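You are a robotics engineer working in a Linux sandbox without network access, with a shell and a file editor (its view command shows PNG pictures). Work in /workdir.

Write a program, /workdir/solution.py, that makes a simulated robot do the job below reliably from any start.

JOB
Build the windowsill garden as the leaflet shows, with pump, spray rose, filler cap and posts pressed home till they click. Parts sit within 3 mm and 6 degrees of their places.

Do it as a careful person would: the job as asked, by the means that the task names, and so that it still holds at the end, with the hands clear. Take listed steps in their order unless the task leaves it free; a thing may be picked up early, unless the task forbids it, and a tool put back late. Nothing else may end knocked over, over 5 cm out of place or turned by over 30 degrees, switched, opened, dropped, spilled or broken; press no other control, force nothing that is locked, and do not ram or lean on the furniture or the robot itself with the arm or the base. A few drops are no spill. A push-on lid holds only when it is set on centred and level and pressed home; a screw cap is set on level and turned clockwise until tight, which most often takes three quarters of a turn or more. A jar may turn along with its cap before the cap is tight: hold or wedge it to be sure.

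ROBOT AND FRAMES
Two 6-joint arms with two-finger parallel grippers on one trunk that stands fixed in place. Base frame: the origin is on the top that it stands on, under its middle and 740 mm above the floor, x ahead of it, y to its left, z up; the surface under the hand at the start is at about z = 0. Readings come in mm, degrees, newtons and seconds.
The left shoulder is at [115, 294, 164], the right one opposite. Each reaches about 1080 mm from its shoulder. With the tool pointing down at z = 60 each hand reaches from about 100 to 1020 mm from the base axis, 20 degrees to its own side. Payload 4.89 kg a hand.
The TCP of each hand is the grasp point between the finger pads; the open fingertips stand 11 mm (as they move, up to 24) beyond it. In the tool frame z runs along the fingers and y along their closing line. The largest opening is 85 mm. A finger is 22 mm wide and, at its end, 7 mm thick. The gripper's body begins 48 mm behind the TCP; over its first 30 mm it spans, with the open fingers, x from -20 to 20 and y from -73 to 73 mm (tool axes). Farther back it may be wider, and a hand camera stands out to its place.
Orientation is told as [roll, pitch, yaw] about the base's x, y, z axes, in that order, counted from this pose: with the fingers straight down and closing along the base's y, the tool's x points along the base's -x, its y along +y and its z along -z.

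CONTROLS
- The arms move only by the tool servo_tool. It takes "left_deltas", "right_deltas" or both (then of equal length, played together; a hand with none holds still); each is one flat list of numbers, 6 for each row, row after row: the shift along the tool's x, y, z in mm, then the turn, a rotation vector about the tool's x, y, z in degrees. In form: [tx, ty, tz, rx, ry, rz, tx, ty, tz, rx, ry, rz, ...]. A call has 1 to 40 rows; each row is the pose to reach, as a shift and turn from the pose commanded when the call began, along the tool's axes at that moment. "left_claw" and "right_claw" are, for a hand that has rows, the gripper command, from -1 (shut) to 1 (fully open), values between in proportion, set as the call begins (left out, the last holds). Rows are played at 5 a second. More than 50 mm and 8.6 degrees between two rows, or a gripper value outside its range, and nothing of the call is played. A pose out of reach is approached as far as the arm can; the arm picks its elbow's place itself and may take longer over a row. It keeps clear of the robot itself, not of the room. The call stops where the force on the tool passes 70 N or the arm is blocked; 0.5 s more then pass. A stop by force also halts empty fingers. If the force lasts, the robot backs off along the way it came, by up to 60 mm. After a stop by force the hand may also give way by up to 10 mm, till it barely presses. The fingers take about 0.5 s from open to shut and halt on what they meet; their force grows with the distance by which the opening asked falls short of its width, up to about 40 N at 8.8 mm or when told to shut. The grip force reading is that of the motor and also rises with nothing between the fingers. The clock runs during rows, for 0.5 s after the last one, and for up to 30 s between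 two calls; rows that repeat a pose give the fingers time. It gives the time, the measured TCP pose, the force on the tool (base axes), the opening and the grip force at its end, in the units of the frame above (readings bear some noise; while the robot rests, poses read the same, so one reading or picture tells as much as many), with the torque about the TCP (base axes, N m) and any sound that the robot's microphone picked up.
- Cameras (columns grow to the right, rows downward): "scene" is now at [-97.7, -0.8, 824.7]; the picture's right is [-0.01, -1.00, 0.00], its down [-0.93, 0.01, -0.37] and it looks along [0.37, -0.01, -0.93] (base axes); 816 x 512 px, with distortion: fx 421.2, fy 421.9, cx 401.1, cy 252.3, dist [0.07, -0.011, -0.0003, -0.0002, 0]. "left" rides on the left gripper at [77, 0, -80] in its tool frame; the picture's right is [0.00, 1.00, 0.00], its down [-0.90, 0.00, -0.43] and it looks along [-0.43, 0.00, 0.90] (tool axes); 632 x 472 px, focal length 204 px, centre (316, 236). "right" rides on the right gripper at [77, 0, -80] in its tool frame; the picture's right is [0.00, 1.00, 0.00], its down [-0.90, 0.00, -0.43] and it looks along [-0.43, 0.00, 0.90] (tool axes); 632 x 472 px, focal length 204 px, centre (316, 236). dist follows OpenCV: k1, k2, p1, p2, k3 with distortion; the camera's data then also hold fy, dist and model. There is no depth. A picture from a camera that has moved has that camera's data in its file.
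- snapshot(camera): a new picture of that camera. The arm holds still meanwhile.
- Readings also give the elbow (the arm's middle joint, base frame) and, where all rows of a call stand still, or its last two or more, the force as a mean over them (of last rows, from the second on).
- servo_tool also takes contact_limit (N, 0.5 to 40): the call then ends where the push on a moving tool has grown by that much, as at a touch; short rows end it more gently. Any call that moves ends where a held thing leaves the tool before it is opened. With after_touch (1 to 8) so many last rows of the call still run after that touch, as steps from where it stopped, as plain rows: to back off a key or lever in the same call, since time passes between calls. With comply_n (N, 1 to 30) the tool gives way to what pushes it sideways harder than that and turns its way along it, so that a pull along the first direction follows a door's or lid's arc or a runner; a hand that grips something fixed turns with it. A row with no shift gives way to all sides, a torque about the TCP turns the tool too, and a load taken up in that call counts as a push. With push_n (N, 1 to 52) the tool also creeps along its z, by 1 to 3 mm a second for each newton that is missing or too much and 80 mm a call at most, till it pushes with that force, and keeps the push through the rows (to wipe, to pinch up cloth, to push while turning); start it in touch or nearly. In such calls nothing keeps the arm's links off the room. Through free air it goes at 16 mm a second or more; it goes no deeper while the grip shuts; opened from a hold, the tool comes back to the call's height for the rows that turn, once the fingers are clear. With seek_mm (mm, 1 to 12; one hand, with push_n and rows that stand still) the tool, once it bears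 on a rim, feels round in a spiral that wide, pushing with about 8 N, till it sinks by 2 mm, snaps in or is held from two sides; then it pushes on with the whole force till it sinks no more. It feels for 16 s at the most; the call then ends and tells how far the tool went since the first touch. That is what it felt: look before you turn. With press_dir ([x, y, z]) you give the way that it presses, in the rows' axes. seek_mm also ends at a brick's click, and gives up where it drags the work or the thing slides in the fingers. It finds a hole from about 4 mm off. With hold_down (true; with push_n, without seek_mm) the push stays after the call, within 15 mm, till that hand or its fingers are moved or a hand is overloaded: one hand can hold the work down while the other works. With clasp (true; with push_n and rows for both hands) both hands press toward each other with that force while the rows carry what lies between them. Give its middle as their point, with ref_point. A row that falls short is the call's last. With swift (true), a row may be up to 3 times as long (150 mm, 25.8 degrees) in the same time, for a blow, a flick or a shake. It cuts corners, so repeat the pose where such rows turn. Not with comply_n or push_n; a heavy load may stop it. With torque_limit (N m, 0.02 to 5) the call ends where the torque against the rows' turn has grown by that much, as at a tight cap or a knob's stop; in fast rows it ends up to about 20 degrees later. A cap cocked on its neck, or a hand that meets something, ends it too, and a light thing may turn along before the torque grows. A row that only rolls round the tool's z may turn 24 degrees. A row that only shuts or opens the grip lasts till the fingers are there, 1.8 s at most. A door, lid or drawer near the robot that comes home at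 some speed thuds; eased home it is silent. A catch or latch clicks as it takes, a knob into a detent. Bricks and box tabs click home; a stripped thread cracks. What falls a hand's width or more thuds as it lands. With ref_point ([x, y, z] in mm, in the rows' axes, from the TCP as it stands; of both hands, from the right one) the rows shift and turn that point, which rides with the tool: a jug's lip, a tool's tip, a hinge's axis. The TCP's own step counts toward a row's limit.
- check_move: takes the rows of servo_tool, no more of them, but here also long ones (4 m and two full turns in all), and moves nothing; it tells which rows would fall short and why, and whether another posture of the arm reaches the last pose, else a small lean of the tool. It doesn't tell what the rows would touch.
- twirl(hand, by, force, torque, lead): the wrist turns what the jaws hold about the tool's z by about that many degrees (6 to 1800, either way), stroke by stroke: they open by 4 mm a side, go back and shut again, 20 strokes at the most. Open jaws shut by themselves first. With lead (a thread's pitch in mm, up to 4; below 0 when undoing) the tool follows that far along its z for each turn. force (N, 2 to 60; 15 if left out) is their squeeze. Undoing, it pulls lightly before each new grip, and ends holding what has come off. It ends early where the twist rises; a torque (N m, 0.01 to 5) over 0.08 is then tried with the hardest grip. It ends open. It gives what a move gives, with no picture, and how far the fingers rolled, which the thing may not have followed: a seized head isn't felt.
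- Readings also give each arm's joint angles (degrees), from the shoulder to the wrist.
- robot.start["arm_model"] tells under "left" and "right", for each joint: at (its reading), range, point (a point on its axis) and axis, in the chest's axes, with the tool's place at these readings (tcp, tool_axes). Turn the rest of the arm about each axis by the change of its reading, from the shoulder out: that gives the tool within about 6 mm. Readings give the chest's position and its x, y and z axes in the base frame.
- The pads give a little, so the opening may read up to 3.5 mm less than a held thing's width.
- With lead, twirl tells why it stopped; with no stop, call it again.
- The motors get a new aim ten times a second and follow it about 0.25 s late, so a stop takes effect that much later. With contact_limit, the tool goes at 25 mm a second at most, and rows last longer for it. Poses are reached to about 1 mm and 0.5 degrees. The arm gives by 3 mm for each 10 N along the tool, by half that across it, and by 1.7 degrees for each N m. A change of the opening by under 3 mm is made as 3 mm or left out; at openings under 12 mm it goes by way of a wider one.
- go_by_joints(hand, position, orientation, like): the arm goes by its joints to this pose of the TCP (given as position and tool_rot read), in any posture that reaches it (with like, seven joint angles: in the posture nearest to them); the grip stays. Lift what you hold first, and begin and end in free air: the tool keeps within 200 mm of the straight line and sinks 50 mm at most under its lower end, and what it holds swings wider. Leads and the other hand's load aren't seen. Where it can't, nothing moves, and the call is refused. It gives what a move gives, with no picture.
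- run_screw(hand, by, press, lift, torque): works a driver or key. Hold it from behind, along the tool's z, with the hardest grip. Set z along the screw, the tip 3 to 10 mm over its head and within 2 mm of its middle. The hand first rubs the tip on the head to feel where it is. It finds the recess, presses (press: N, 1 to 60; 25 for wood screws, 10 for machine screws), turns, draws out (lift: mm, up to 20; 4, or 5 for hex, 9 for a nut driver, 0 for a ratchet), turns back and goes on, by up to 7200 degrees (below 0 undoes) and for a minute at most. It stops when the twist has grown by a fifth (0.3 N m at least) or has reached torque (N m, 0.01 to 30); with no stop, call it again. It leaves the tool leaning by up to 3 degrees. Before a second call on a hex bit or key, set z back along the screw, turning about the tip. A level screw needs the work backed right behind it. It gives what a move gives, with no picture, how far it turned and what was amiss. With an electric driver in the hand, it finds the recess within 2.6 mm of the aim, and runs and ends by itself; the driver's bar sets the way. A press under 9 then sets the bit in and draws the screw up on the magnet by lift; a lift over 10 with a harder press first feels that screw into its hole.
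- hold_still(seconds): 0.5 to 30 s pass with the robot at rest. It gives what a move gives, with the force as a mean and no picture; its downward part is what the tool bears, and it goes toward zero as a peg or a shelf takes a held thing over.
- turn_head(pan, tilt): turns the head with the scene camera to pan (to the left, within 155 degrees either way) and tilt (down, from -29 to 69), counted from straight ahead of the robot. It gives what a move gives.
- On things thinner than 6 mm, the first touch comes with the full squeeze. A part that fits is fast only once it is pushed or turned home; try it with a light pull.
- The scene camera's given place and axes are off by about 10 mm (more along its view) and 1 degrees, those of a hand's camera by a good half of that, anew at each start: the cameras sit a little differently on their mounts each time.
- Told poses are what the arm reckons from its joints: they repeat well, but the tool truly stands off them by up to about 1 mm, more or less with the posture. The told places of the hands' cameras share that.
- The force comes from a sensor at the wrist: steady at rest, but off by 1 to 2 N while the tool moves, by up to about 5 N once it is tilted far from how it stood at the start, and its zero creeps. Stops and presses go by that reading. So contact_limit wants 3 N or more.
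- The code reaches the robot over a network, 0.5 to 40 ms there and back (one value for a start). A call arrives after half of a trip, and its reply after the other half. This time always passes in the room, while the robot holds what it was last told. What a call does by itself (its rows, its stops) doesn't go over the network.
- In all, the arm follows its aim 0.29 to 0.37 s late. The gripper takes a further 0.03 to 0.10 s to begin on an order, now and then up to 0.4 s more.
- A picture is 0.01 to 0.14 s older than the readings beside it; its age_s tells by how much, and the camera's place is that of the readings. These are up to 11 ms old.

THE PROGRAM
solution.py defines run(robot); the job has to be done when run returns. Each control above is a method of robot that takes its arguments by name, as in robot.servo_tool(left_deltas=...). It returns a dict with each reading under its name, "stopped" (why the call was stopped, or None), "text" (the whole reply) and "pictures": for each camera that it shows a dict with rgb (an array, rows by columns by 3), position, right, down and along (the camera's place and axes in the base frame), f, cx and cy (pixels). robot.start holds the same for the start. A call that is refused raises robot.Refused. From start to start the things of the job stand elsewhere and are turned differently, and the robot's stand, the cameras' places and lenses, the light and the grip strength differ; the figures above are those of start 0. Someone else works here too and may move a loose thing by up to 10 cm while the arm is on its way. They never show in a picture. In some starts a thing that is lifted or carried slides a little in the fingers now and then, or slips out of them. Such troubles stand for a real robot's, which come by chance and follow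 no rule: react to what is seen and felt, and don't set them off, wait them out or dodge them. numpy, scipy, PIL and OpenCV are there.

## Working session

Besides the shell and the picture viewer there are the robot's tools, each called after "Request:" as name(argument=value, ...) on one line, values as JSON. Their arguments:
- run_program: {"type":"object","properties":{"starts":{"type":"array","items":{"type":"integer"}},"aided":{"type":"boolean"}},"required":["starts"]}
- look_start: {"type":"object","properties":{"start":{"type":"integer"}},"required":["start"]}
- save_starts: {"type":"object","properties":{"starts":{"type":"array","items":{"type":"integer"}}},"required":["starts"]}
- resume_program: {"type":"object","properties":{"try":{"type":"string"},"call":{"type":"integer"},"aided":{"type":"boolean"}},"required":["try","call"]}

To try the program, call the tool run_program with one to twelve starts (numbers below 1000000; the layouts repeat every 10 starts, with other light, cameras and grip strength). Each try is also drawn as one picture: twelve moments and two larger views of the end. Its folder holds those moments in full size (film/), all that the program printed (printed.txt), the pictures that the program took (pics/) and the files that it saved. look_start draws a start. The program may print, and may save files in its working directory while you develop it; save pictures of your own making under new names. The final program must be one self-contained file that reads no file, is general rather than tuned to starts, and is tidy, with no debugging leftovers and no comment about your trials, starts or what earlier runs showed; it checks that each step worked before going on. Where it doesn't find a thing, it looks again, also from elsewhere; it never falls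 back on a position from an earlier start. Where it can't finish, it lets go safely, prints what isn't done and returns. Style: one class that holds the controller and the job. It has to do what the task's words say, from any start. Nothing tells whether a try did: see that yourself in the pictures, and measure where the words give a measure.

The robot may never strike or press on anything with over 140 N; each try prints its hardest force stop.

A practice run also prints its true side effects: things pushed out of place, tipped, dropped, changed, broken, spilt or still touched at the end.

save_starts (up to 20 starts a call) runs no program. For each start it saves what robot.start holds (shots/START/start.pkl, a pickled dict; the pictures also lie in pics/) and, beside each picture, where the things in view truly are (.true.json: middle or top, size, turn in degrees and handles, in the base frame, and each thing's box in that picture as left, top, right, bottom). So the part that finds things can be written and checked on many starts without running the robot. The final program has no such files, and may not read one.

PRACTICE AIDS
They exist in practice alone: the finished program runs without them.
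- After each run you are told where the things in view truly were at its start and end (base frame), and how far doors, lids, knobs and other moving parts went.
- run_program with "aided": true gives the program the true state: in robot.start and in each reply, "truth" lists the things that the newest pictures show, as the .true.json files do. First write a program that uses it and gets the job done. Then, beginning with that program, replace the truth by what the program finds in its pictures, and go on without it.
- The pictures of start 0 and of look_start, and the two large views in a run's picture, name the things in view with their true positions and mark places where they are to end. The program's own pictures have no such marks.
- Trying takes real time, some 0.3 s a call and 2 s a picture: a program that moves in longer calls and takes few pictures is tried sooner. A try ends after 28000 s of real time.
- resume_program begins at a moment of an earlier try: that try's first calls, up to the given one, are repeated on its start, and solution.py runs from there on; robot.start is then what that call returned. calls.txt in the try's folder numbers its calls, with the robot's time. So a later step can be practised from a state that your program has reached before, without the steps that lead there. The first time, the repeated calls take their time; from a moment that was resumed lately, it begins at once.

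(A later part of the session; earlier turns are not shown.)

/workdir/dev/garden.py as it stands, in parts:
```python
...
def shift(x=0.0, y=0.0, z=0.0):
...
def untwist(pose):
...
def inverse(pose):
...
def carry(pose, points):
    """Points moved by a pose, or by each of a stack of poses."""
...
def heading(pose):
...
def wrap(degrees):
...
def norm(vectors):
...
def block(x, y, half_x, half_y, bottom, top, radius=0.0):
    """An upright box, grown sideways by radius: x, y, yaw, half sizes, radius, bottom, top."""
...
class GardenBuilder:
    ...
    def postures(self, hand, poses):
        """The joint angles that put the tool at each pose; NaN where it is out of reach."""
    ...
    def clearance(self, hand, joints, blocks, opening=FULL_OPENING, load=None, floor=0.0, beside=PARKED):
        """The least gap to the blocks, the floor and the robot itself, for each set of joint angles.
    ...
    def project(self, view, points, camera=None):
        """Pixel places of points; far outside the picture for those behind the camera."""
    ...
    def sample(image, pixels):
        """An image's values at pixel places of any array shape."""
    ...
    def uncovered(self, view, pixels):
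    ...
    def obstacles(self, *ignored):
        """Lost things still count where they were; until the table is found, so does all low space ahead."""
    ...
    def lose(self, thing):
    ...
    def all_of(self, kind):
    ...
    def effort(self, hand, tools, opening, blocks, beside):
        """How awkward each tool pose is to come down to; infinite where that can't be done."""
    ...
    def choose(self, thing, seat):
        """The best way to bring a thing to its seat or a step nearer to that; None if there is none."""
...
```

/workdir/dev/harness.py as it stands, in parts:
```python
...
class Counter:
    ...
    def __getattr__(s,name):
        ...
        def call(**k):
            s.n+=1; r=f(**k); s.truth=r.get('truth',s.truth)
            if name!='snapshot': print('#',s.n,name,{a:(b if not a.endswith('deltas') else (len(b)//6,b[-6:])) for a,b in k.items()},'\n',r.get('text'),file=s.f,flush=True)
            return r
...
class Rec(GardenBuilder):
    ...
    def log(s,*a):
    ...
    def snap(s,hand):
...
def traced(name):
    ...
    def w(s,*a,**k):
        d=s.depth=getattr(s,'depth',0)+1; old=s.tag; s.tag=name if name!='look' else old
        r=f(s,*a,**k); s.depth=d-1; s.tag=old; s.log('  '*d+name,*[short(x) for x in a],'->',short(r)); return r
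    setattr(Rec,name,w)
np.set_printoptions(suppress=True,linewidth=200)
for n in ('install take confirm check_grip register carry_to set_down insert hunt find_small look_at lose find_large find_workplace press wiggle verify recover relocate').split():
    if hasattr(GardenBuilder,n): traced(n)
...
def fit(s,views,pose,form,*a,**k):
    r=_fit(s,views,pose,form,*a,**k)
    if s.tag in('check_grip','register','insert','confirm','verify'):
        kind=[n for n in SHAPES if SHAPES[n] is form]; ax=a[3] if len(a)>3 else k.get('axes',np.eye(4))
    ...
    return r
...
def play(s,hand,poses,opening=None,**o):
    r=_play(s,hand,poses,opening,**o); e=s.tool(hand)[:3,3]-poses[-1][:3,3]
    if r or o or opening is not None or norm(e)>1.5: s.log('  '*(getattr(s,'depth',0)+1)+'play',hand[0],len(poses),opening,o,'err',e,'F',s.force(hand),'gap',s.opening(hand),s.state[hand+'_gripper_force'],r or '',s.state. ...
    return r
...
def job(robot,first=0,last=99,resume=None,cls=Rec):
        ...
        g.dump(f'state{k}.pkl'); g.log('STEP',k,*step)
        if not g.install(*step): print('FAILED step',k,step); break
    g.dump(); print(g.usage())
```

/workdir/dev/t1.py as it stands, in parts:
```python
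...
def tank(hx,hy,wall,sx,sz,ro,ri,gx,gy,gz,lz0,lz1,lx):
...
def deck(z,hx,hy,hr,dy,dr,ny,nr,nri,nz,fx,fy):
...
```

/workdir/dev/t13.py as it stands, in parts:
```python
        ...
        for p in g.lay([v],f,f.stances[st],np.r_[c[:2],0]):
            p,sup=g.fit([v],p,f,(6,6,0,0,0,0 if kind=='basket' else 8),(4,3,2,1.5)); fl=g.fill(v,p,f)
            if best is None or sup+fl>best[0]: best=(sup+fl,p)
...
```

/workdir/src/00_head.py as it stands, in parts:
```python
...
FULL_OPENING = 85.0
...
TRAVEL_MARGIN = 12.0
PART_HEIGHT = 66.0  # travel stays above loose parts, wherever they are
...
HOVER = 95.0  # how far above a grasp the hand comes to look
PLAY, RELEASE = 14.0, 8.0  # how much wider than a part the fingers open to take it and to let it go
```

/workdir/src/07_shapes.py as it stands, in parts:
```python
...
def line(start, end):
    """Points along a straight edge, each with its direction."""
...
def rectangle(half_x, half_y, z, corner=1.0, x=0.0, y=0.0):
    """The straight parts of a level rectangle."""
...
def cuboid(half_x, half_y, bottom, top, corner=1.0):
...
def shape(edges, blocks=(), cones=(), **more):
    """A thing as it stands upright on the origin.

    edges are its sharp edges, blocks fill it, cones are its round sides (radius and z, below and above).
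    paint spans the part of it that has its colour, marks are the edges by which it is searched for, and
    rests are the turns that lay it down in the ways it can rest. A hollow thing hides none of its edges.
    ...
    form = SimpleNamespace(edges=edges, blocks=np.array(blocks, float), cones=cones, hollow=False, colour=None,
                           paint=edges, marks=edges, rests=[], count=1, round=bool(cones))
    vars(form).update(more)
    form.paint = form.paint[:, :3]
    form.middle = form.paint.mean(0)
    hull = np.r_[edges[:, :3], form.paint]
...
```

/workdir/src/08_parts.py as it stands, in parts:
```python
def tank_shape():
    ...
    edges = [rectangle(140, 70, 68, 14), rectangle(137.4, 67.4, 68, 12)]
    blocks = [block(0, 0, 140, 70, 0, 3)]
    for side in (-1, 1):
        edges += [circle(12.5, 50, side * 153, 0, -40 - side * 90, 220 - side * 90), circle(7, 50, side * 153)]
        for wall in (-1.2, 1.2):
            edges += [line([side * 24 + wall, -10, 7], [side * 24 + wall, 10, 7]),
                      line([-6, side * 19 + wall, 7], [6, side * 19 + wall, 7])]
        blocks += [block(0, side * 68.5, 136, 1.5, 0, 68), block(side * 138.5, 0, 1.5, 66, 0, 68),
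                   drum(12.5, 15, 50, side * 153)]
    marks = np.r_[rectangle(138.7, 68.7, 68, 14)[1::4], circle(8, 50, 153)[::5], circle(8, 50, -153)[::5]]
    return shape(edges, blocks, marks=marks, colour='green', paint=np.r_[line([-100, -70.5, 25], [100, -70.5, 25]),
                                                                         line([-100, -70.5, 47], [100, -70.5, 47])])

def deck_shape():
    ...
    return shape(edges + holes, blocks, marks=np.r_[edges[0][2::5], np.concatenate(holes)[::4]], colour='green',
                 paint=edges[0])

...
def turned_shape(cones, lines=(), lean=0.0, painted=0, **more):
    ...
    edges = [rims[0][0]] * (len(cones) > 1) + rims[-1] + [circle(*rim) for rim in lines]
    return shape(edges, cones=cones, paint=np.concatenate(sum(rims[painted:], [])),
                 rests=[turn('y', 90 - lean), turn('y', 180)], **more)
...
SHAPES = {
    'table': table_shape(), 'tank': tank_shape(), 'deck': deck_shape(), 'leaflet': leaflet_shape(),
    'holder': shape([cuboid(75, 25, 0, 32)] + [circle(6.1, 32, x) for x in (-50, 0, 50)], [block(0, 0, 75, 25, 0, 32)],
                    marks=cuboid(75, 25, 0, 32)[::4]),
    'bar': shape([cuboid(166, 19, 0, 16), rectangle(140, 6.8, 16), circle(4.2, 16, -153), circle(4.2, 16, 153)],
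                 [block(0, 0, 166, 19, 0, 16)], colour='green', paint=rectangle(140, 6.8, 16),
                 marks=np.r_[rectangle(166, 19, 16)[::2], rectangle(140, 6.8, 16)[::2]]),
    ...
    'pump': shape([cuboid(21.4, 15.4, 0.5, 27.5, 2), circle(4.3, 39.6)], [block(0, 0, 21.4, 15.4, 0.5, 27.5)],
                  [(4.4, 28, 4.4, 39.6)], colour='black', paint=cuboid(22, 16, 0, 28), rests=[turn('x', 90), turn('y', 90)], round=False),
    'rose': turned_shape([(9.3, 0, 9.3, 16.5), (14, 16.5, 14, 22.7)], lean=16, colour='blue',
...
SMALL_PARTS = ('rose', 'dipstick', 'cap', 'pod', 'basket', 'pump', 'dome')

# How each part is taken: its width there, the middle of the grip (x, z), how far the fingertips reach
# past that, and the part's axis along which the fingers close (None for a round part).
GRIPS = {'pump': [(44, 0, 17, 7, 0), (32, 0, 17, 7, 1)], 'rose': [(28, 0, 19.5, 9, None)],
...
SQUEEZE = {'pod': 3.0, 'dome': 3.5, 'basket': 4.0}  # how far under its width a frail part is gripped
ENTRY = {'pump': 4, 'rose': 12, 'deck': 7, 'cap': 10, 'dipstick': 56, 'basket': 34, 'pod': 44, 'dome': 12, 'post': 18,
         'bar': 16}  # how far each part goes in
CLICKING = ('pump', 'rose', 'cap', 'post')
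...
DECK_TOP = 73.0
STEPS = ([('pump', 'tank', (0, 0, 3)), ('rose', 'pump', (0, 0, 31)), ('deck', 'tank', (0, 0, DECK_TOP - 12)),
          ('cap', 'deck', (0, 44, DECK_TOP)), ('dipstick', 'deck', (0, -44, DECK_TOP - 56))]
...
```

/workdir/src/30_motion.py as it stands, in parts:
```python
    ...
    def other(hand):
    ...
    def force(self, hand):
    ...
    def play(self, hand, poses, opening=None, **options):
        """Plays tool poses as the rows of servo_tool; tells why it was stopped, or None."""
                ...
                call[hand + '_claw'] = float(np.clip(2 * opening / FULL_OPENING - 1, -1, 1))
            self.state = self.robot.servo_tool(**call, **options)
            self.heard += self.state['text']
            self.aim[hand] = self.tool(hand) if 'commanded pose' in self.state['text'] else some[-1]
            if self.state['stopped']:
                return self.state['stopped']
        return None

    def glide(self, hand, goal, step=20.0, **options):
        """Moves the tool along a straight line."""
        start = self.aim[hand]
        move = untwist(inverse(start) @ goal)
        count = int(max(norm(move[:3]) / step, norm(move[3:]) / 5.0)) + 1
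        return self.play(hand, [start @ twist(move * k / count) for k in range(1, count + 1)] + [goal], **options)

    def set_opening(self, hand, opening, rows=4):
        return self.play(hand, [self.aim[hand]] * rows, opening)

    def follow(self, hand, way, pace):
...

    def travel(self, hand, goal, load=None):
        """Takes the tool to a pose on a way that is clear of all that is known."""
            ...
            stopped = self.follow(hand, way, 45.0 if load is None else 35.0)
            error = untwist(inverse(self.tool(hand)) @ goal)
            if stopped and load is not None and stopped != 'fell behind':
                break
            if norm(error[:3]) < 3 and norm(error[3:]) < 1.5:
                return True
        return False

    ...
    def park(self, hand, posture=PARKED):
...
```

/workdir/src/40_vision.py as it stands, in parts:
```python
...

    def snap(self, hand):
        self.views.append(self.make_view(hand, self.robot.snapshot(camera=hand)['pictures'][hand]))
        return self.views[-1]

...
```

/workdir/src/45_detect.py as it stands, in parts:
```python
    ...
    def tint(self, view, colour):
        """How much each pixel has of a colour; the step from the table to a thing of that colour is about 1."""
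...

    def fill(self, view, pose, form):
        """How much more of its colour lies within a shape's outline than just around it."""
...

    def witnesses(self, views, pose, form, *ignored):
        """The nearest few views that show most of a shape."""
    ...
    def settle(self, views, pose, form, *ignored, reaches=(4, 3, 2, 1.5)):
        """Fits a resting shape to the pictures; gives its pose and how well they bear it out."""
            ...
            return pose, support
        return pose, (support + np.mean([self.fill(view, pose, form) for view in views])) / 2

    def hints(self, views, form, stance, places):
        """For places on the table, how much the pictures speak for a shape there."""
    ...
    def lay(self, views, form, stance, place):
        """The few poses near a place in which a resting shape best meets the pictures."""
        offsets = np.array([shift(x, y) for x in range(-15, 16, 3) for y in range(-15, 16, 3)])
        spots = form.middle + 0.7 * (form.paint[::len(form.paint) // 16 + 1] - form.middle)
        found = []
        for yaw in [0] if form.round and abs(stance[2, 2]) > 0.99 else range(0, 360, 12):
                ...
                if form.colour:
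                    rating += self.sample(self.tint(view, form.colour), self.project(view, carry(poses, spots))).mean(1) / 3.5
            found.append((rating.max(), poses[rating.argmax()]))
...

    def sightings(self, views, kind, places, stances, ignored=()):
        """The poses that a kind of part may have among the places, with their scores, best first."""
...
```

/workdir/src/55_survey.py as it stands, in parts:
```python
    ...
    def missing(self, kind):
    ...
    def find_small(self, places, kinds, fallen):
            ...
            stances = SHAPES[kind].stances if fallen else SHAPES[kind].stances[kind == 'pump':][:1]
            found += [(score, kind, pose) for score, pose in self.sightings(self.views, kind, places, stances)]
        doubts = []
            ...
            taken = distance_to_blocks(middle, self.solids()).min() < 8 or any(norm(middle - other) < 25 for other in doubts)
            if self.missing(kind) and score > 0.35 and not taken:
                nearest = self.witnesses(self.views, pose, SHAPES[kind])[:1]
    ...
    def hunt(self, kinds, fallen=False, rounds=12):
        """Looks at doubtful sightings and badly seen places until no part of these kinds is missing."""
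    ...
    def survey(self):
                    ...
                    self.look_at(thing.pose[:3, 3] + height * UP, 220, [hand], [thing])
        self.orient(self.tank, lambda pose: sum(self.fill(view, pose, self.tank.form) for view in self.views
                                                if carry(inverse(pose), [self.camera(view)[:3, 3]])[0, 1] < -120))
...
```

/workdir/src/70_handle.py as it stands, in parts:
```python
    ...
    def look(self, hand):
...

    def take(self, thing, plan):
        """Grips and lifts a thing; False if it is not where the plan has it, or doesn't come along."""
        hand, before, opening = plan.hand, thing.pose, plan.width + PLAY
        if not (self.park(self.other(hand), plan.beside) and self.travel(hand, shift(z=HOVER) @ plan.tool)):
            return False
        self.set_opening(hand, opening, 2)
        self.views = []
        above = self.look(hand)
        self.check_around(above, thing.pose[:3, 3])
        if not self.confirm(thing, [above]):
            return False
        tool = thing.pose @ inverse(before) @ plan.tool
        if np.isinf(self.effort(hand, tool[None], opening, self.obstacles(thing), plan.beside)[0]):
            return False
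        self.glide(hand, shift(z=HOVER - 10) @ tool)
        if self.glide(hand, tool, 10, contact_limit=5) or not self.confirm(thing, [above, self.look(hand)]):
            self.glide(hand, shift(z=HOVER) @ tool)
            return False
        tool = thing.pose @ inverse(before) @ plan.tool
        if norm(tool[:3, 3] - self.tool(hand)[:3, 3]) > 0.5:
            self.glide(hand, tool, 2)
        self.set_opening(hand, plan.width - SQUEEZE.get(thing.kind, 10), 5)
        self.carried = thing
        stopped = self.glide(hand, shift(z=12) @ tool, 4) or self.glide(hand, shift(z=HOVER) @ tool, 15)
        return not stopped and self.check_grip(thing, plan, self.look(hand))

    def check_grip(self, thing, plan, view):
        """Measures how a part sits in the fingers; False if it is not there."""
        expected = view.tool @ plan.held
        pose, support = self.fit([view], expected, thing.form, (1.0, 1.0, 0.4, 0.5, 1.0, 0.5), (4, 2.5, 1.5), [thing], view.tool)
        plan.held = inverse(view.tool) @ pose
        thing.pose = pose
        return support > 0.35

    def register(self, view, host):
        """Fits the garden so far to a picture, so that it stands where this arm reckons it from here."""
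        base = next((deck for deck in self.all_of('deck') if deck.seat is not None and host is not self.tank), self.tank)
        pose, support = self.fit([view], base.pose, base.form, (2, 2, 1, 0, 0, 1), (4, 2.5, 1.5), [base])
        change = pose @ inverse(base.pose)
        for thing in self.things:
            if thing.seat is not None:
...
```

View /workdir/dev/m1.png

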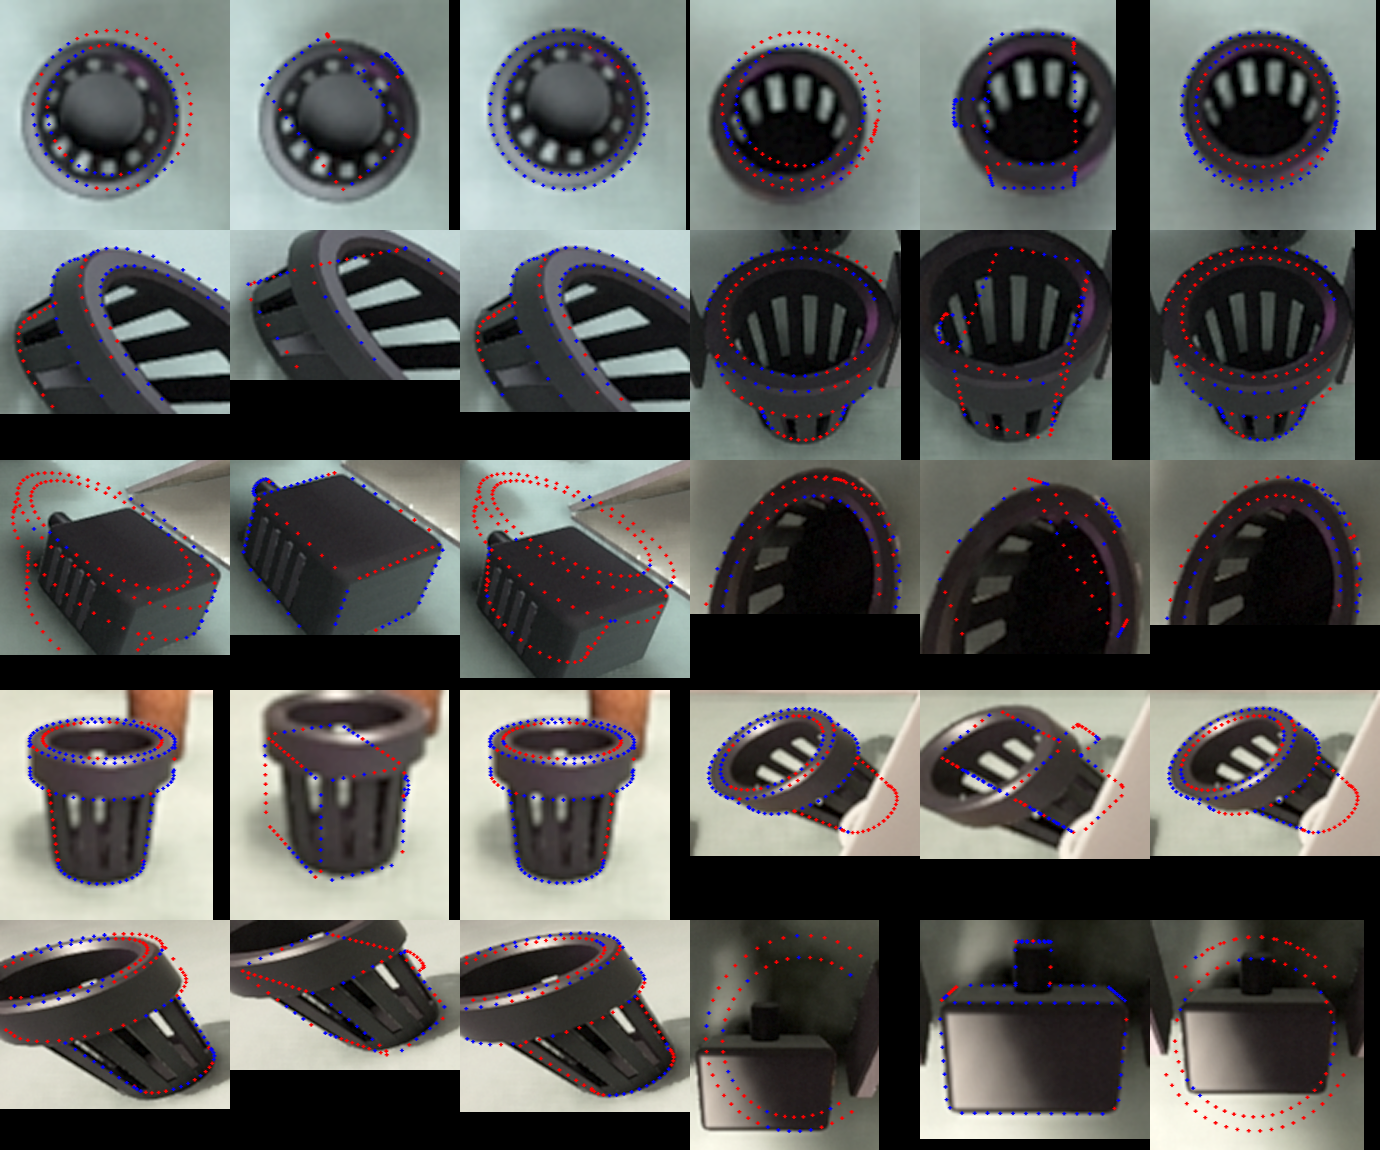

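```bash
cd /workdir; python3 - <<'E'
p='src/45_detect.py'; s=open(p).read()
a=s.index('    def fill(self'); b=s.index('    def witnesses(self')
s=s[:a]+'''    def silhouette(self, view, pose, form):
        """Pixel places round the coloured part of a shape, and the outward directions there."""
        hulls = [cv2.convexHull(np.float32(self.project(view, carry(pose, piece))))[:, 0] for piece in form.pieces]
        found = []
        for hull in hulls:
            ring = np.r_[hull, hull[:1]]
            lengths = np.r_[0, np.cumsum(norm(np.diff(ring, axis=0)))]
            points = np.transpose([np.interp(np.arange(32) / 32 * lengths[-1], lengths, axis) for axis in ring.T])
            along = np.roll(points, -1, 0) - np.roll(points, 1, 0)
            outward = along[:, ::-1] * [1, -1] / np.maximum(norm(along), 1e-6)[:, None]
            found += [np.r_[point, way] for point, way in zip(points, outward)
                      if all(cv2.pointPolygonTest(other, tuple(point + 1.5 * way), False) < 0 for other in hulls)]
        return np.hsplit(np.reshape(found, (-1, 4)), 2)

    def fill(self, view, pose, form, offsets=((0, 0, 0),)):
        """The share of a shape's outline at which its colour ends, for each of some small shifts."""
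        points, outward = self.silhouette(view, pose, form)
        middle = carry(pose, [form.middle])
        points = points + (self.project(view, middle + offsets) - self.project(view, middle))[:, None]
        inner, outer, farther = (self.sample(self.tint(view, form.colour), points + reach * outward)
                                 for reach in (-1.7, 1.7, 4.5))
        seen = self.uncovered(view, points + 4.5 * outward)
        return (np.clip((inner - np.maximum(outer, farther)) / 0.45, 0, 1) * seen).sum(1) / (seen.sum(1) + 3)

'''+s[b:]
s=s.replace('''        spots = form.middle + 0.7 * (form.paint[::len(form.paint) // 16 + 1] - form.middle)
''','')
s=s.replace("rating += self.sample(self.tint(view, form.colour), self.project(view, carry(poses, spots))).mean(1) / 3.5","rating += self.fill(view, pose, form, offsets[:, :3, 3]) / 2")
s=s.replace("for x in range(-15, 16, 3) for y in range(-15, 16, 3)","for x in range(-16, 17, 2) for y in range(-16, 17, 2)")
s=s.replace("np.mean([self.fill(view, pose, form) for view in views])","np.mean([self.fill(view, pose, form) for view in views])")
open(p,'w').write(s)
p='src/55_survey.py'; s=open(p).read()
s=s.replace("sum(self.fill(view, pose, self.tank.form) for","sum(self.fill(view, pose, self.tank.form)[0] for")
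open(p,'w').write(s)
p='src/07_shapes.py'; s=open(p).read()
s=s.replace("paint=edges, marks","pieces=[edges], marks").replace("    form.paint = form.paint[:, :3]\n","    form.pieces = [piece[:, :3] for piece in form.pieces]\n    form.paint = np.concatenate(form.pieces)\n")
s=s.replace("paint spans the part of it that has its colour,","pieces span the convex parts that have its colour,")
open(p,'w').write(s)
p='src/08_parts.py'; s=open(p).read()
s=s.replace("""    return shape(edges, blocks, marks=marks, colour='green', paint=np.r_[line([-100, -70.5, 25], [100, -70.5, 25]),
                                                                         line([-100, -70.5, 47], [100, -70.5, 47])])""",
"""    label = np.array([(x, -70.5, z) for x in range(-100, 101, 25) for z in (25, 47)])
    return shape(edges, blocks, marks=marks, colour='green', pieces=[label])""")
s=s.replace("paint=edges[0])","pieces=[np.r_[edges[0], rectangle(140, 70, 6)]])")
s=s.replace("paint=np.concatenate(sum(rims[painted:], []))","pieces=[np.concatenate(pair) for pair in rims[painted:]]")
s=s.replace("paint=rectangle(140, 6.8, 16)","pieces=[rectangle(140, 6.8, 16)]")
s=s.replace("paint=cuboid(22, 16, 0, 28), rests","pieces=[cuboid(21.4, 15.4, 0.5, 27.5, 0)],\n                  rests")
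s=s.replace("""        for wall in (-1.2, 1.2):
            edges += [line([side * 24 + wall, -10, 7], [side * 24 + wall, 10, 7]),
                      line([-6, side * 19 + wall, 7], [6, side * 19 + wall, 7])]
""","")
s=s.replace("block(0, 0, 140, 70, 0, 3)]","block(0, 0, 140, 70, 0, 5)]")
open(p,'w').write(s)
E
dev/build.sh; cd dev; sed -i 's/fl=g.fill(v,p,f)/fl=g.fill(v,p,f)[0]/' t12.py t13.py; export OMP_NUM_THREADS=1; python3 t12.py 010_start0 010_start3 > o1 & python3 t12.py 009_start1 009_start6 > o2; wait; cat o1 o2
```

```text
1383 dev/garden.py
start0 sket d247 b0 0.91 0.91 | p1 0.62 0.65 | p0 0.43 0.73
start0 sket d402 b0 0.65 0.93 | p1 0.48 0.70 | p0 0.62 0.52
start0 sket d248 b0 0.67 0.92 | p1 0.51 0.73 | p0 0.51 0.81
start0 sket d247 b0 0.61 0.72 | p1 0.37 0.71 | p0 0.45 0.62
start0 sket d256 b0 0.62 0.93 | p1 0.63 0.77 | p0 0.59 0.71
start0 sket d121 b0 0.57 0.69 | p1 0.47 0.46 | p0 0.44 0.27
start0 sket d196 b0 0.77 0.82 | p1 0.47 0.68 | p0 0.44 0.65
start0 pump d186 b0 0.22 0.25 | p1 0.64 0.83 | p0 0.35 0.61
start0 pump d226 b0 0.28 0.27 | p1 0.67 0.91 | p0 0.43 0.70
start3 sket d168 b0 0.71 0.71 | p1 0.44 0.45 | p0 0.31 0.49
start3 sket d169 b0 0.67 0.73 | p1 0.39 0.54 | p0 0.33 0.56
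start3 sket d235 b0 0.69 0.91 | p1 0.50 0.62 | p0 0.51 0.64
start3 sket d252 b0 0.72 0.78 | p1 0.45 0.66 | p0 0.50 0.59
start3 sket d294 b0 0.61 0.73 | p1 0.49 0.60 | p0 0.45 0.60
start3 sket d297 b0 0.73 0.88 | p1 0.57 0.70 | p0 0.57 0.79
start3 sket d169 b0 0.49 0.62 | p1 0.40 0.47 | p0 0.39 0.55
start3 sket d226 b0 0.69 0.93 | p1 0.47 0.70 | p0 0.53 0.65
start3 pump d124 b0 0.29 0.35 | p1 0.77 0.57 | p0 0.39 0.60
start1 sket d338 b0 0.67 0.90 | p1 0.53 0.77 | p0 0.62 0.78
start1 sket d407 b0 0.68 0.93 | p1 0.59 0.53 | p0 0.67 0.54
start1 sket d103 b0 0.62 0.82 | p1 0.44 0.42 | p0 0.43 0.35
start1 sket d218 b0 0.68 0.93 | p1 0.48 0.70 | p0 0.54 0.62
start1 sket d268 b0 0.78 0.87 | p1 0.61 0.68 | p0 0.56 0.74
start1 sket d160 b0 0.69 0.74 | p1 0.47 0.40 | p0 0.55 0.48
start1 sket d241 b0 0.71 0.93 | p1 0.53 0.65 | p0 0.63 0.54
start1 pump d229 b0 0.46 0.40 | p1 0.85 0.88 | p0 0.57 0.75
start1 pump d231 b0 0.35 0.38 | p1 0.84 0.85 | p0 0.52 0.71
start6 sket d178 b0 0.68 0.75 | p1 0.46 0.32 | p0 0.34 0.21
start6 sket d238 b0 0.81 0.91 | p1 0.56 0.66 | p0 0.60 0.78
start6 sket d253 b0 0.77 0.81 | p1 0.58 0.68 | p0 0.51 0.75
start6 sket d360 b0 0.67 0.89 | p1 0.50 0.62 | p0 0.58 0.63
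start6 sket d336 b0 0.78 0.90 | p1 0.65 0.61 | p0 0.63 0.57
start6 sket d377 b0 0.83 0.90 | p1 0.71 0.69 | p0 0.73 0.68
start6 sket d320 b0 0.87 0.91 | p1 0.63 0.85 | p0 0.59 0.72
start6 sket d351 b0 0.77 0.93 | p1 0.59 0.66 | p0 0.71 0.58
start6 pump d190 b0 0.30 0.33 | p1 0.76 0.91 | p0 0.62 0.87
start6 pump d251 b0 0.38 0.36 | p1 0.80 0.85 | p0 0.61 0.55
```

```bash
cd /workdir; python3 - <<'E'
p='src/45_detect.py'; s=open(p).read()
a=s.index('    def sightings(self')
s=s[:a]+'''    def identify(self, views, kind, stances, place):
        """Score, kind and pose of what best explains the pictures of a place: that part, or one that looks like it."""
        rivals = [(kind, stance) for stance in stances]
        rivals += [(RIVALS[kind], stance) for stance in SHAPES[RIVALS[kind]].stances[:2]] if kind in RIVALS else []
        seeing = self.witnesses(views, shift(*place) @ stances[0], SHAPES[kind])
        found = [(score, name, pose) for name, stance in rivals if seeing
                 for first in self.lay(seeing, SHAPES[name], stance, place)
                 for pose, score in [self.settle(seeing, first, SHAPES[name])]]
        return max(found, key=lambda one: one[0], default=(0.0, kind, None))

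    def sightings(self, views, kind, places, stances):
        """Score, kind and pose of what is seen at the places that most look like a kind of part."""
        form, found = SHAPES[kind], []
        rating = np.max([self.hints(views, form, stance, places) for stance in stances], 0)
        least = max(0.4 * rating.max(initial=0), 0.1 if form.colour else 0.04)
        while len(found) < 8 and rating.max(initial=0) > least:
            place = places[rating.argmax()]
            rating[norm(places - place) < 30] = 0
            found.append(self.identify(views, kind, stances, place))
        return [one for one in found if one[0] > 0.35]

'''
open(p,'w').write(s)
p='src/55_survey.py'; s=open(p).read()
s=s.replace("found += [(score, kind, pose) for score, pose in self.sightings(self.views, kind, places, stances)]","found += self.sightings(self.views, kind, places, stances)")
s=s.replace("if self.missing(kind) and score > 0.35 and not taken:","if self.missing(kind) and not taken:")
open(p,'w').write(s)
p='src/08_parts.py'; s=open(p).read()
s=s.replace("\n# How each part is taken","RIVALS = {'pump': 'basket', 'basket': 'pump', 'cap': 'pod'}  # parts of much the same colour\n\n# How each part is taken")
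s=s.replace("('pump', 'tank', (0, 0, 3)), ('rose', 'pump', (0, 0, 31))","('pump', 'tank', (0, 0, 6)), ('rose', 'pump', (0, 0, 34))")
s=s.replace("ENTRY = {'pump': 4,","ENTRY = {'pump': 6,")
open(p,'w').write(s)

p='src/30_motion.py'; s=open(p).read()
a=s.index("            self.state = self.robot.servo_tool("); b=s.index('    def glide(self')
s=s[:a]+'''            self.state = self.robot.servo_tool(**call, **options)
            self.heard += self.state.get('heard', '')
            stopped, error = self.state['stopped'], untwist(inverse(self.tool(hand)) @ some[-1])
            short = (norm(error[:3]) > 4 or norm(error[3:]) > 2) and norm(self.force(hand)) < 6
            self.aim[hand] = self.tool(hand) if stopped or short else some[-1]
            if stopped and 'left the tool' in stopped and self.carried:
                raise InterruptedError(stopped)
            if stopped or short:
                return stopped or 'out of reach'
        return None

    def rest(self, hand):
        """Lets a hand come to rest in free air."""
        self.state = self.robot.hold_still(seconds=0.5)
        self.aim[hand] = self.tool(hand)

'''+s[b:]
s=s.replace("def set_opening(self, hand, opening, rows=4):\n        return self.play(hand, [self.aim[hand]] * rows, opening)","def set_opening(self, hand, opening):\n        return self.play(hand, [self.aim[hand]] * 3, opening)")
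s=s.replace("""            error = untwist(inverse(self.tool(hand)) @ goal)
            if stopped and load is not None and stopped != 'fell behind':
                break
            if norm(error[:3]) < 3 and norm(error[3:]) < 1.5:
                return True
""","""            if not stopped:
                return True
""")
s=s.replace("""    def travel(self, hand, goal, load=None):""","""    def travel(self, hand, goal, load=None):""")
open(p,'w').write(s)
p='src/40_vision.py'; s=open(p).read()
s=s.replace("    def snap(self, hand):\n","    def snap(self, hand):\n        self.rest(hand)\n")
open(p,'w').write(s)

p='src/70_handle.py'; s=open(p).read()
a=s.index('    def take(self')
s=s[:a]+'''    def take(self, thing, plan):
        """Grips and lifts a thing; False if it is not where the plan has it."""
        hand, before, opening = plan.hand, thing.pose, plan.width + PLAY
        if not (self.park(self.other(hand), plan.beside) and self.travel(hand, shift(z=HOVER) @ plan.tool)):
            return False
        self.set_opening(hand, opening)
        self.views = []
        above = self.look(hand)
        self.check_around(above, thing.pose[:3, 3])
        if not self.confirm(thing, [above]):
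            return False
        tool = thing.pose @ inverse(before) @ plan.tool
        if np.isinf(self.effort(hand, tool[None], opening, self.obstacles(thing), plan.beside)[0]):
            return False
        self.glide(hand, shift(z=HOVER - 10) @ tool)
        if self.glide(hand, tool, 5, contact_limit=4) or not self.confirm(thing, [above, self.look(hand)]):
            self.glide(hand, shift(z=HOVER) @ tool)
            return False
        tool = thing.pose @ inverse(before) @ plan.tool
        self.glide(hand, tool, 2)
        self.set_opening(hand, plan.width - SQUEEZE.get(thing.kind, 10))
        self.carried = thing
        self.glide(hand, shift(z=12) @ tool, 4)
        self.glide(hand, shift(z=HOVER) @ tool, 15)
        self.check_grip(thing, plan, self.look(hand))
        return True

    def check_grip(self, thing, plan, view):
        """Measures how a part sits in the fingers, in which it may have slid."""
        if self.state[plan.hand + '_gripper_force'] < 3:
            raise InterruptedError('the hand is empty')
        expected = view.tool @ plan.held
        firm = self.fit([view], expected, thing.form, (0.6, 0.3, 0, 0, 0, 0.4), (3, 1.5), [thing], view.tool)
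        slid = self.fit([view], expected, thing.form, (4, 0.3, 4, 0, 6, 0.4), (10, 7, 4, 2.5, 1.5), [thing], view.tool)
        moved = norm(carry(slid[0], thing.form.skin) - carry(firm[0], thing.form.skin)).max()
        thing.pose = slid[0] if moved > 2.5 and slid[1] > firm[1] + 0.05 else firm[0]
        plan.held = inverse(view.tool) @ thing.pose

    def register(self, view):
        """Fits the garden so far to a picture, so that it stands where this arm reckons it from here."""
        base = next((deck for deck in self.all_of('deck') if deck.seat is not None), self.tank)
        pose, support = self.fit([view], base.pose, base.form, (2, 2, 1, 0, 0, 1), (4, 2.5, 1.5), [base])
        change = pose @ inverse(base.pose)
        for thing in self.things:
            if thing.seat is not None:
                thing.pose = change @ thing.pose
        return support > 0.4

    def sight_seat(self, view, host, seat):
        """Where a part is to end, by the edges of its host that lie close to that place."""
        self.register(view)
        form, local = SimpleNamespace(**vars(host.form)), inverse(host.seat) @ seat
        form.edges = form.edges[norm(form.edges[:, :2] - local[:2, 3]) < 30]
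        return self.fit([view], host.pose, form, (0.7, 0.7, 0, 0, 0, 0), (3, 1.5), [host])[0] @ local

    def carry_to(self, thing, plan):
        """Brings a held thing over the place it is to go."""
        load = np.c_[carry(plan.held, thing.form.skin), np.full(len(thing.form.skin), 2.0)]
        hovers = np.array([shift(z=height) @ plan.end @ inverse(plan.held) for height in range(25, 200, 5)])
        joints = self.postures(plan.hand, hovers)
        hovers, joints = hovers[np.isfinite(joints).all(1)], joints[np.isfinite(joints).all(1)]
        if not len(hovers):
            return False
        gaps = self.clearance(plan.hand, joints, self.obstacles(), plan.width, load, PART_HEIGHT, plan.beside)
        return self.travel(plan.hand, hovers[np.minimum(gaps, TRAVEL_MARGIN + 2).argmax()], load)

    def let_go(self, thing, plan):
        hand = plan.hand
        thing.pose, self.carried = self.tool(hand) @ plan.held, None
        self.set_opening(hand, plan.width + RELEASE)
        self.glide(hand, shift(z=20) @ self.aim[hand], 7)
        self.glide(hand, shift(z=HOVER - 35) @ self.aim[hand])

    def set_down(self, thing, plan):
        """Sets a held thing on the table, for a new grip."""
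        hand = plan.hand
        view = self.look(hand)
        self.check_around(view, plan.end[:3, 3])
        self.check_grip(thing, plan, view)
        self.glide(hand, shift(z=10) @ plan.end @ inverse(plan.held), 12)
        self.check_grip(thing, plan, self.look(hand))
        self.lower(hand, plan.end @ inverse(plan.held), 3, 3)
        self.let_go(thing, plan)
        thing.pose = shift(*(thing.pose - plan.end)[:2, 3]) @ plan.end

    def lower(self, hand, tool, entry, limit):
        """Lowers the hand toward a pose until it bears, slowly where it may meet a rim; tells how high it got."""
        heights = np.r_[entry + 3:entry - 3:-1.0, entry - 3:3:-3.0, min(3, entry - 3):-BEYOND:-1.0]
        self.glide(hand, shift(z=entry + 3) @ tool, 5)
        self.play(hand, [shift(z=height) @ tool for height in heights], contact_limit=limit)
        return (self.tool(hand) - tool)[2, 3]

    def feel_in(self, hand, tool, kind):
        """Lowers a held part into its seat; where it lands on a rim, it is tried again a little to the side."""
        for x, y in PROBES:
            spot = shift(*(x * tool[:3, 0] + y * tool[:3, 1])[:2]) @ tool
            if self.lower(hand, spot, ENTRY[kind], 4) < max(ENTRY[kind] - 3.5, 2.2):
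                return True
            self.glide(hand, shift(z=3) @ self.aim[hand], 3)
        return False

    def press(self, hand, force, way=20.0):
        """Pushes down until the hand bears with that force; tells whether something snapped in."""
        self.heard = ''
        if force > 38:
            self.glide(hand, shift(z=(38 - force) * 0.4) @ self.aim[hand], 1.0)
        self.glide(hand, shift(z=-way) @ self.aim[hand], 0.8, contact_limit=min(force, 38))
        return 'snap' in self.heard or 'click' in self.heard

    def insert(self, thing, plan, host):
        """Lines a held part up with its seat and lowers it in; those that click are pressed home."""
        hand, kind, seat = plan.hand, thing.kind, inverse(self.tank.pose) @ plan.end
        for height in (ENTRY[kind] + 25, ENTRY[kind] + 6, None):
            view = self.look(hand)
            self.check_grip(thing, plan, view)
            end = self.sight_seat(view, host, seat)
            tool = end @ inverse(plan.held)
            if height:
                self.glide(hand, shift(z=height) @ tool, 10)
        self.heard = ''
        if not self.feel_in(hand, tool, kind):
            return False
        if kind in CLICKING and 'snap' not in self.heard:
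            self.press(hand, 28)
        self.let_go(thing, plan)
        thing.seat, thing.pose = seat, end
        view = self.look(hand)
        self.register(view)
        thing.pose, support = self.fit([view], thing.pose, thing.form, (2, 2, 2, 1, 1, 1), (4, 2.5, 1.5), [thing])
        return True

    def recover(self, hand):
        """After a part has left the fingers: lifts the hand, and looks at where the part and its neighbours are."""
        thing, self.carried = self.carried, None
        below = np.r_[self.tool(hand)[:2, 3], 15.0]
        thing.pose = shift(*below[:2])
        self.lose(thing)
        self.glide(hand, shift(z=max(170 - self.tool(hand)[2, 3], 0)) @ self.aim[hand])
        self.set_opening(hand, FULL_OPENING)
        self.views = []

    def install(self, kind, host_kind, place):
        """One step of the leaflet."""
        for _ in range(10):
            seat = self.tank.pose @ shift(*place)
            host = min(self.all_of(host_kind), key=lambda thing: norm(thing.pose[:3, 3] - seat[:3, 3]))
            if self.missing(kind) and kind in SMALL_PARTS:
                self.hunt([kind], True)
            loose = [thing for thing in self.all_of(kind) if thing.seat is None]
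            options = [(plan, thing) for thing in loose for plan in [self.choose(thing, seat)] if plan]
            if not options:
                return False
            plan, thing = min(options, key=lambda option: option[0].cost)
            try:
                if not self.take(thing, plan):
                    continue
                if not self.carry_to(thing, plan):
                    return False
                if plan.seated:
                    return self.insert(thing, plan, host)
                self.set_down(thing, plan)
            except InterruptedError:
                self.recover(plan.hand)
        return False
'''
open(p,'w').write(s)
p='src/00_head.py'; s=open(p).read()
s+='''BEYOND = 8.0
# Where a part is tried, along the tool's x and y; the camera is least sure of x.
PROBES = sorted(((x + 0.55 * (row % 2), 0.9 * row) for x in np.arange(-3, 4) * 1.1 for row in range(-2, 3)),
                key=lambda probe: np.hypot(probe[0], 1.5 * probe[1]))[:16]
'''
open(p,'w').write(s)
p='dev/harness.py'; s=open(p).read()
s=s.replace("press wiggle verify recover relocate","press wiggle verify recover relocate lower feel_in sight_seat")
s=s.replace("if s.tag in('check_grip','register','insert','confirm','verify')","if s.tag in('check_grip','register','insert','confirm','verify','sight_seat')")
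s=s.replace("r=f(s,*a,**k); s.depth=d-1; s.tag=old; s.log(","""r='RAISED'
        try: r=f(s,*a,**k)
        finally: s.depth=d-1; s.tag=old; s.log(""").replace("'->',short(r)); return r","'->',short(r))\n        return r")
s=s.replace("s.state.get('sound') or ''","s.state.get('heard') or ''").replace("r or '',s.state.get('heard')","(r or '')[29:75] or r or '',s.state.get('heard')")
s=s.replace("if name!='snapshot': print","if name not in('snapshot',): print")
s=s.replace("""        if not g.install(*step): print('FAILED step',k,step); break""","""        if not g.install(*step): print('FAILED step',k,step); break
        for t in g.robot.truth or []:
            c=carry(inverse(g.tank.pose),[t['centre']])[0]
            if t['name'].split()[-1]==step[0] and norm(c[:2]-step[2][:2])<25: g.log('TRUTH',t['name'],c,t['foot_top_z'],'tilt',t['tilt'],'yaw',wrap(t['yaw']-heading(g.tank.pose)))""")
open(p,'w').write(s)
E
dev/build.sh; cd dev; sed -i 's/F=g.sightings(V,k,places,SHAPES\[k\].stances\[k==.pump.:\]\[:1\]); out/F=[(a,c) for a,b,c in sorted(g.sightings(V,k,places,SHAPES[k].stances[k=="pump":][:1]),key=lambda o:-o[0]) if b==k]; out/' t8.py; export OMP_NUM_THREADS=1; python3 t8.py 010_start0 010_start3 008_start2 008_start4 008_start5 > o1 & python3 t8.py 009_start1 009_start6 008_start7 008_start8 008_start9 > o2; wait; cat o1 o2
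```

```text
1437 dev/garden.py
010_start0
  rose 50:0.4;  dipstick 85:0.6 47:x;  cap 71:x 51:x;  pod 77:0.4 74:0.3 71:0.8 49:0.2 36:x;  basket 83:0.2 81:0.4 81:0.4 77:0.4 77:0.5 72:4.6;  pump;  dome 77:0.5 74:1.2 70:0.8 63:0.2 43:bas 43:bas;36s
010_start3
  rose 73:x;  dipstick 61:0.5;  cap 60:x 56:x 53:x;  pod 77:0.4 69:0.6 69:0.6 68:0.6 65:0.8 65:0.8;  basket 81:1.2 80:1.2 80:1.6 80:0.7 80:0.7 73:1.1;  pump 77:6.6 57:x 37:x;  dome 76:0.7 71:1.0 63:0.5 58:0.7 53:bas 51:bas;47s
008_start2
  rose 85:3.5;  dipstick 81:1.8;  cap 77:x 57:x;  pod 90:2.5 90:2.1 89:1.2 89:1.8 46:x 39:x;  basket 82:1.5 82:2.5 80:2.4 80:2.9;  pump 84:6.2 37:x;  dome 68:3.1 66:2.7 64:4.5 46:bas 41:bas 41:pum;29s
008_start4
  rose 91:1.3;  dipstick 87:3.6;  cap 84:x 59:x 53:pod;  pod 92:3.9 91:3.2 91:4.2 89:3.5 43:x 42:x;  basket 85:4.5 85:4.4 84:3.4 84:3.5 73:2.7;  pump 86:9.3 68:bas;  dome 73:3.3 72:2.1 69:1.3 46:bas 45:bas 44:bas;35s
008_start5
  rose 84:1.0;  dipstick 85:2.0 42:x 36:pod;  cap 88:0.8;  pod 90:1.2 89:1.1 85:0.9 85:0.8 64:1.7 58:cap;  basket 83:1.3 81:0.3 81:0.3 80:0.7 79:0.9 79:0.6;  pump 80:7.1 80:7.3 38:x;  dome 64:1.3 63:2.6 60:1.6 59:1.8 45:bas 44:bas;35s
009_start1
  rose 78:x;  dipstick 83:0.4 36:x;  cap 67:x 59:x 54:x;  pod 78:1.0 69:0.9 69:0.9 61:0.8;  basket 82:1.2 82:1.2 76:3.0 71:0.9 71:1.3 71:1.3;  pump 83:6.6 83:6.6;  dome 78:0.6 77:0.3 70:0.6 65:0.4 52:bas 51:bas;46s
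009_start6
  rose 58:x;  dipstick 81:0.6;  cap 81:x 81:x;  pod 92:0.2 88:0.9 88:0.9 78:0.4 72:0.8;  basket 85:0.1 84:0.3 75:0.8 74:1.1 74:1.0;  pump 46:x 39:x 37:x;  dome 78:0.6 69:0.8 64:1.0 46:bas 45:pod 45:bas;43s
008_start7
  rose 89:x;  dipstick 87:1.2;  cap 89:x 65:x;  pod 89:2.7 89:2.6 87:2.2 87:3.9 87:3.9 87:3.7;  basket 89:2.7 86:2.3 84:2.5 83:2.3 81:1.4;  pump 91:8.1 62:x;  dome 76:1.6 76:2.1 75:1.8 73:0.3 50:bas 48:bas;37s
008_start8
  rose 90:1.2;  dipstick 88:1.2;  cap 89:x 67:x;  pod 92:1.1 92:0.9 91:0.9 91:0.4 91:0.4 54:x;  basket 87:0.5 86:1.0 84:0.3 84:0.3 83:0.2;  pump 85:7.4 70:bas 49:x;  dome 80:1.5 79:1.7 78:1.3 49:bas 49:pum 47:bas;40s
008_start9
  rose 86:0.8;  dipstick 87:0.4 39:x;  cap 80:x;  pod 91:0.3 85:2.4 85:2.4 85:2.0 84:1.3 84:1.3;  basket 83:1.8 82:1.7 82:1.5 81:0.9 81:0.5 81:0.5;  pump 86:4.9 85:5.2 37:x;  dome 77:1.2 73:1.1 57:1.8 55:2.4 45:bas 44:bas;39s
```

```bash
cd /workdir; cat > solution.py <<'E'
import sys; sys.path.insert(0,'/workdir/dev')
from harness import *
def run(robot): job(robot)
E
```

```text
(no output)
```

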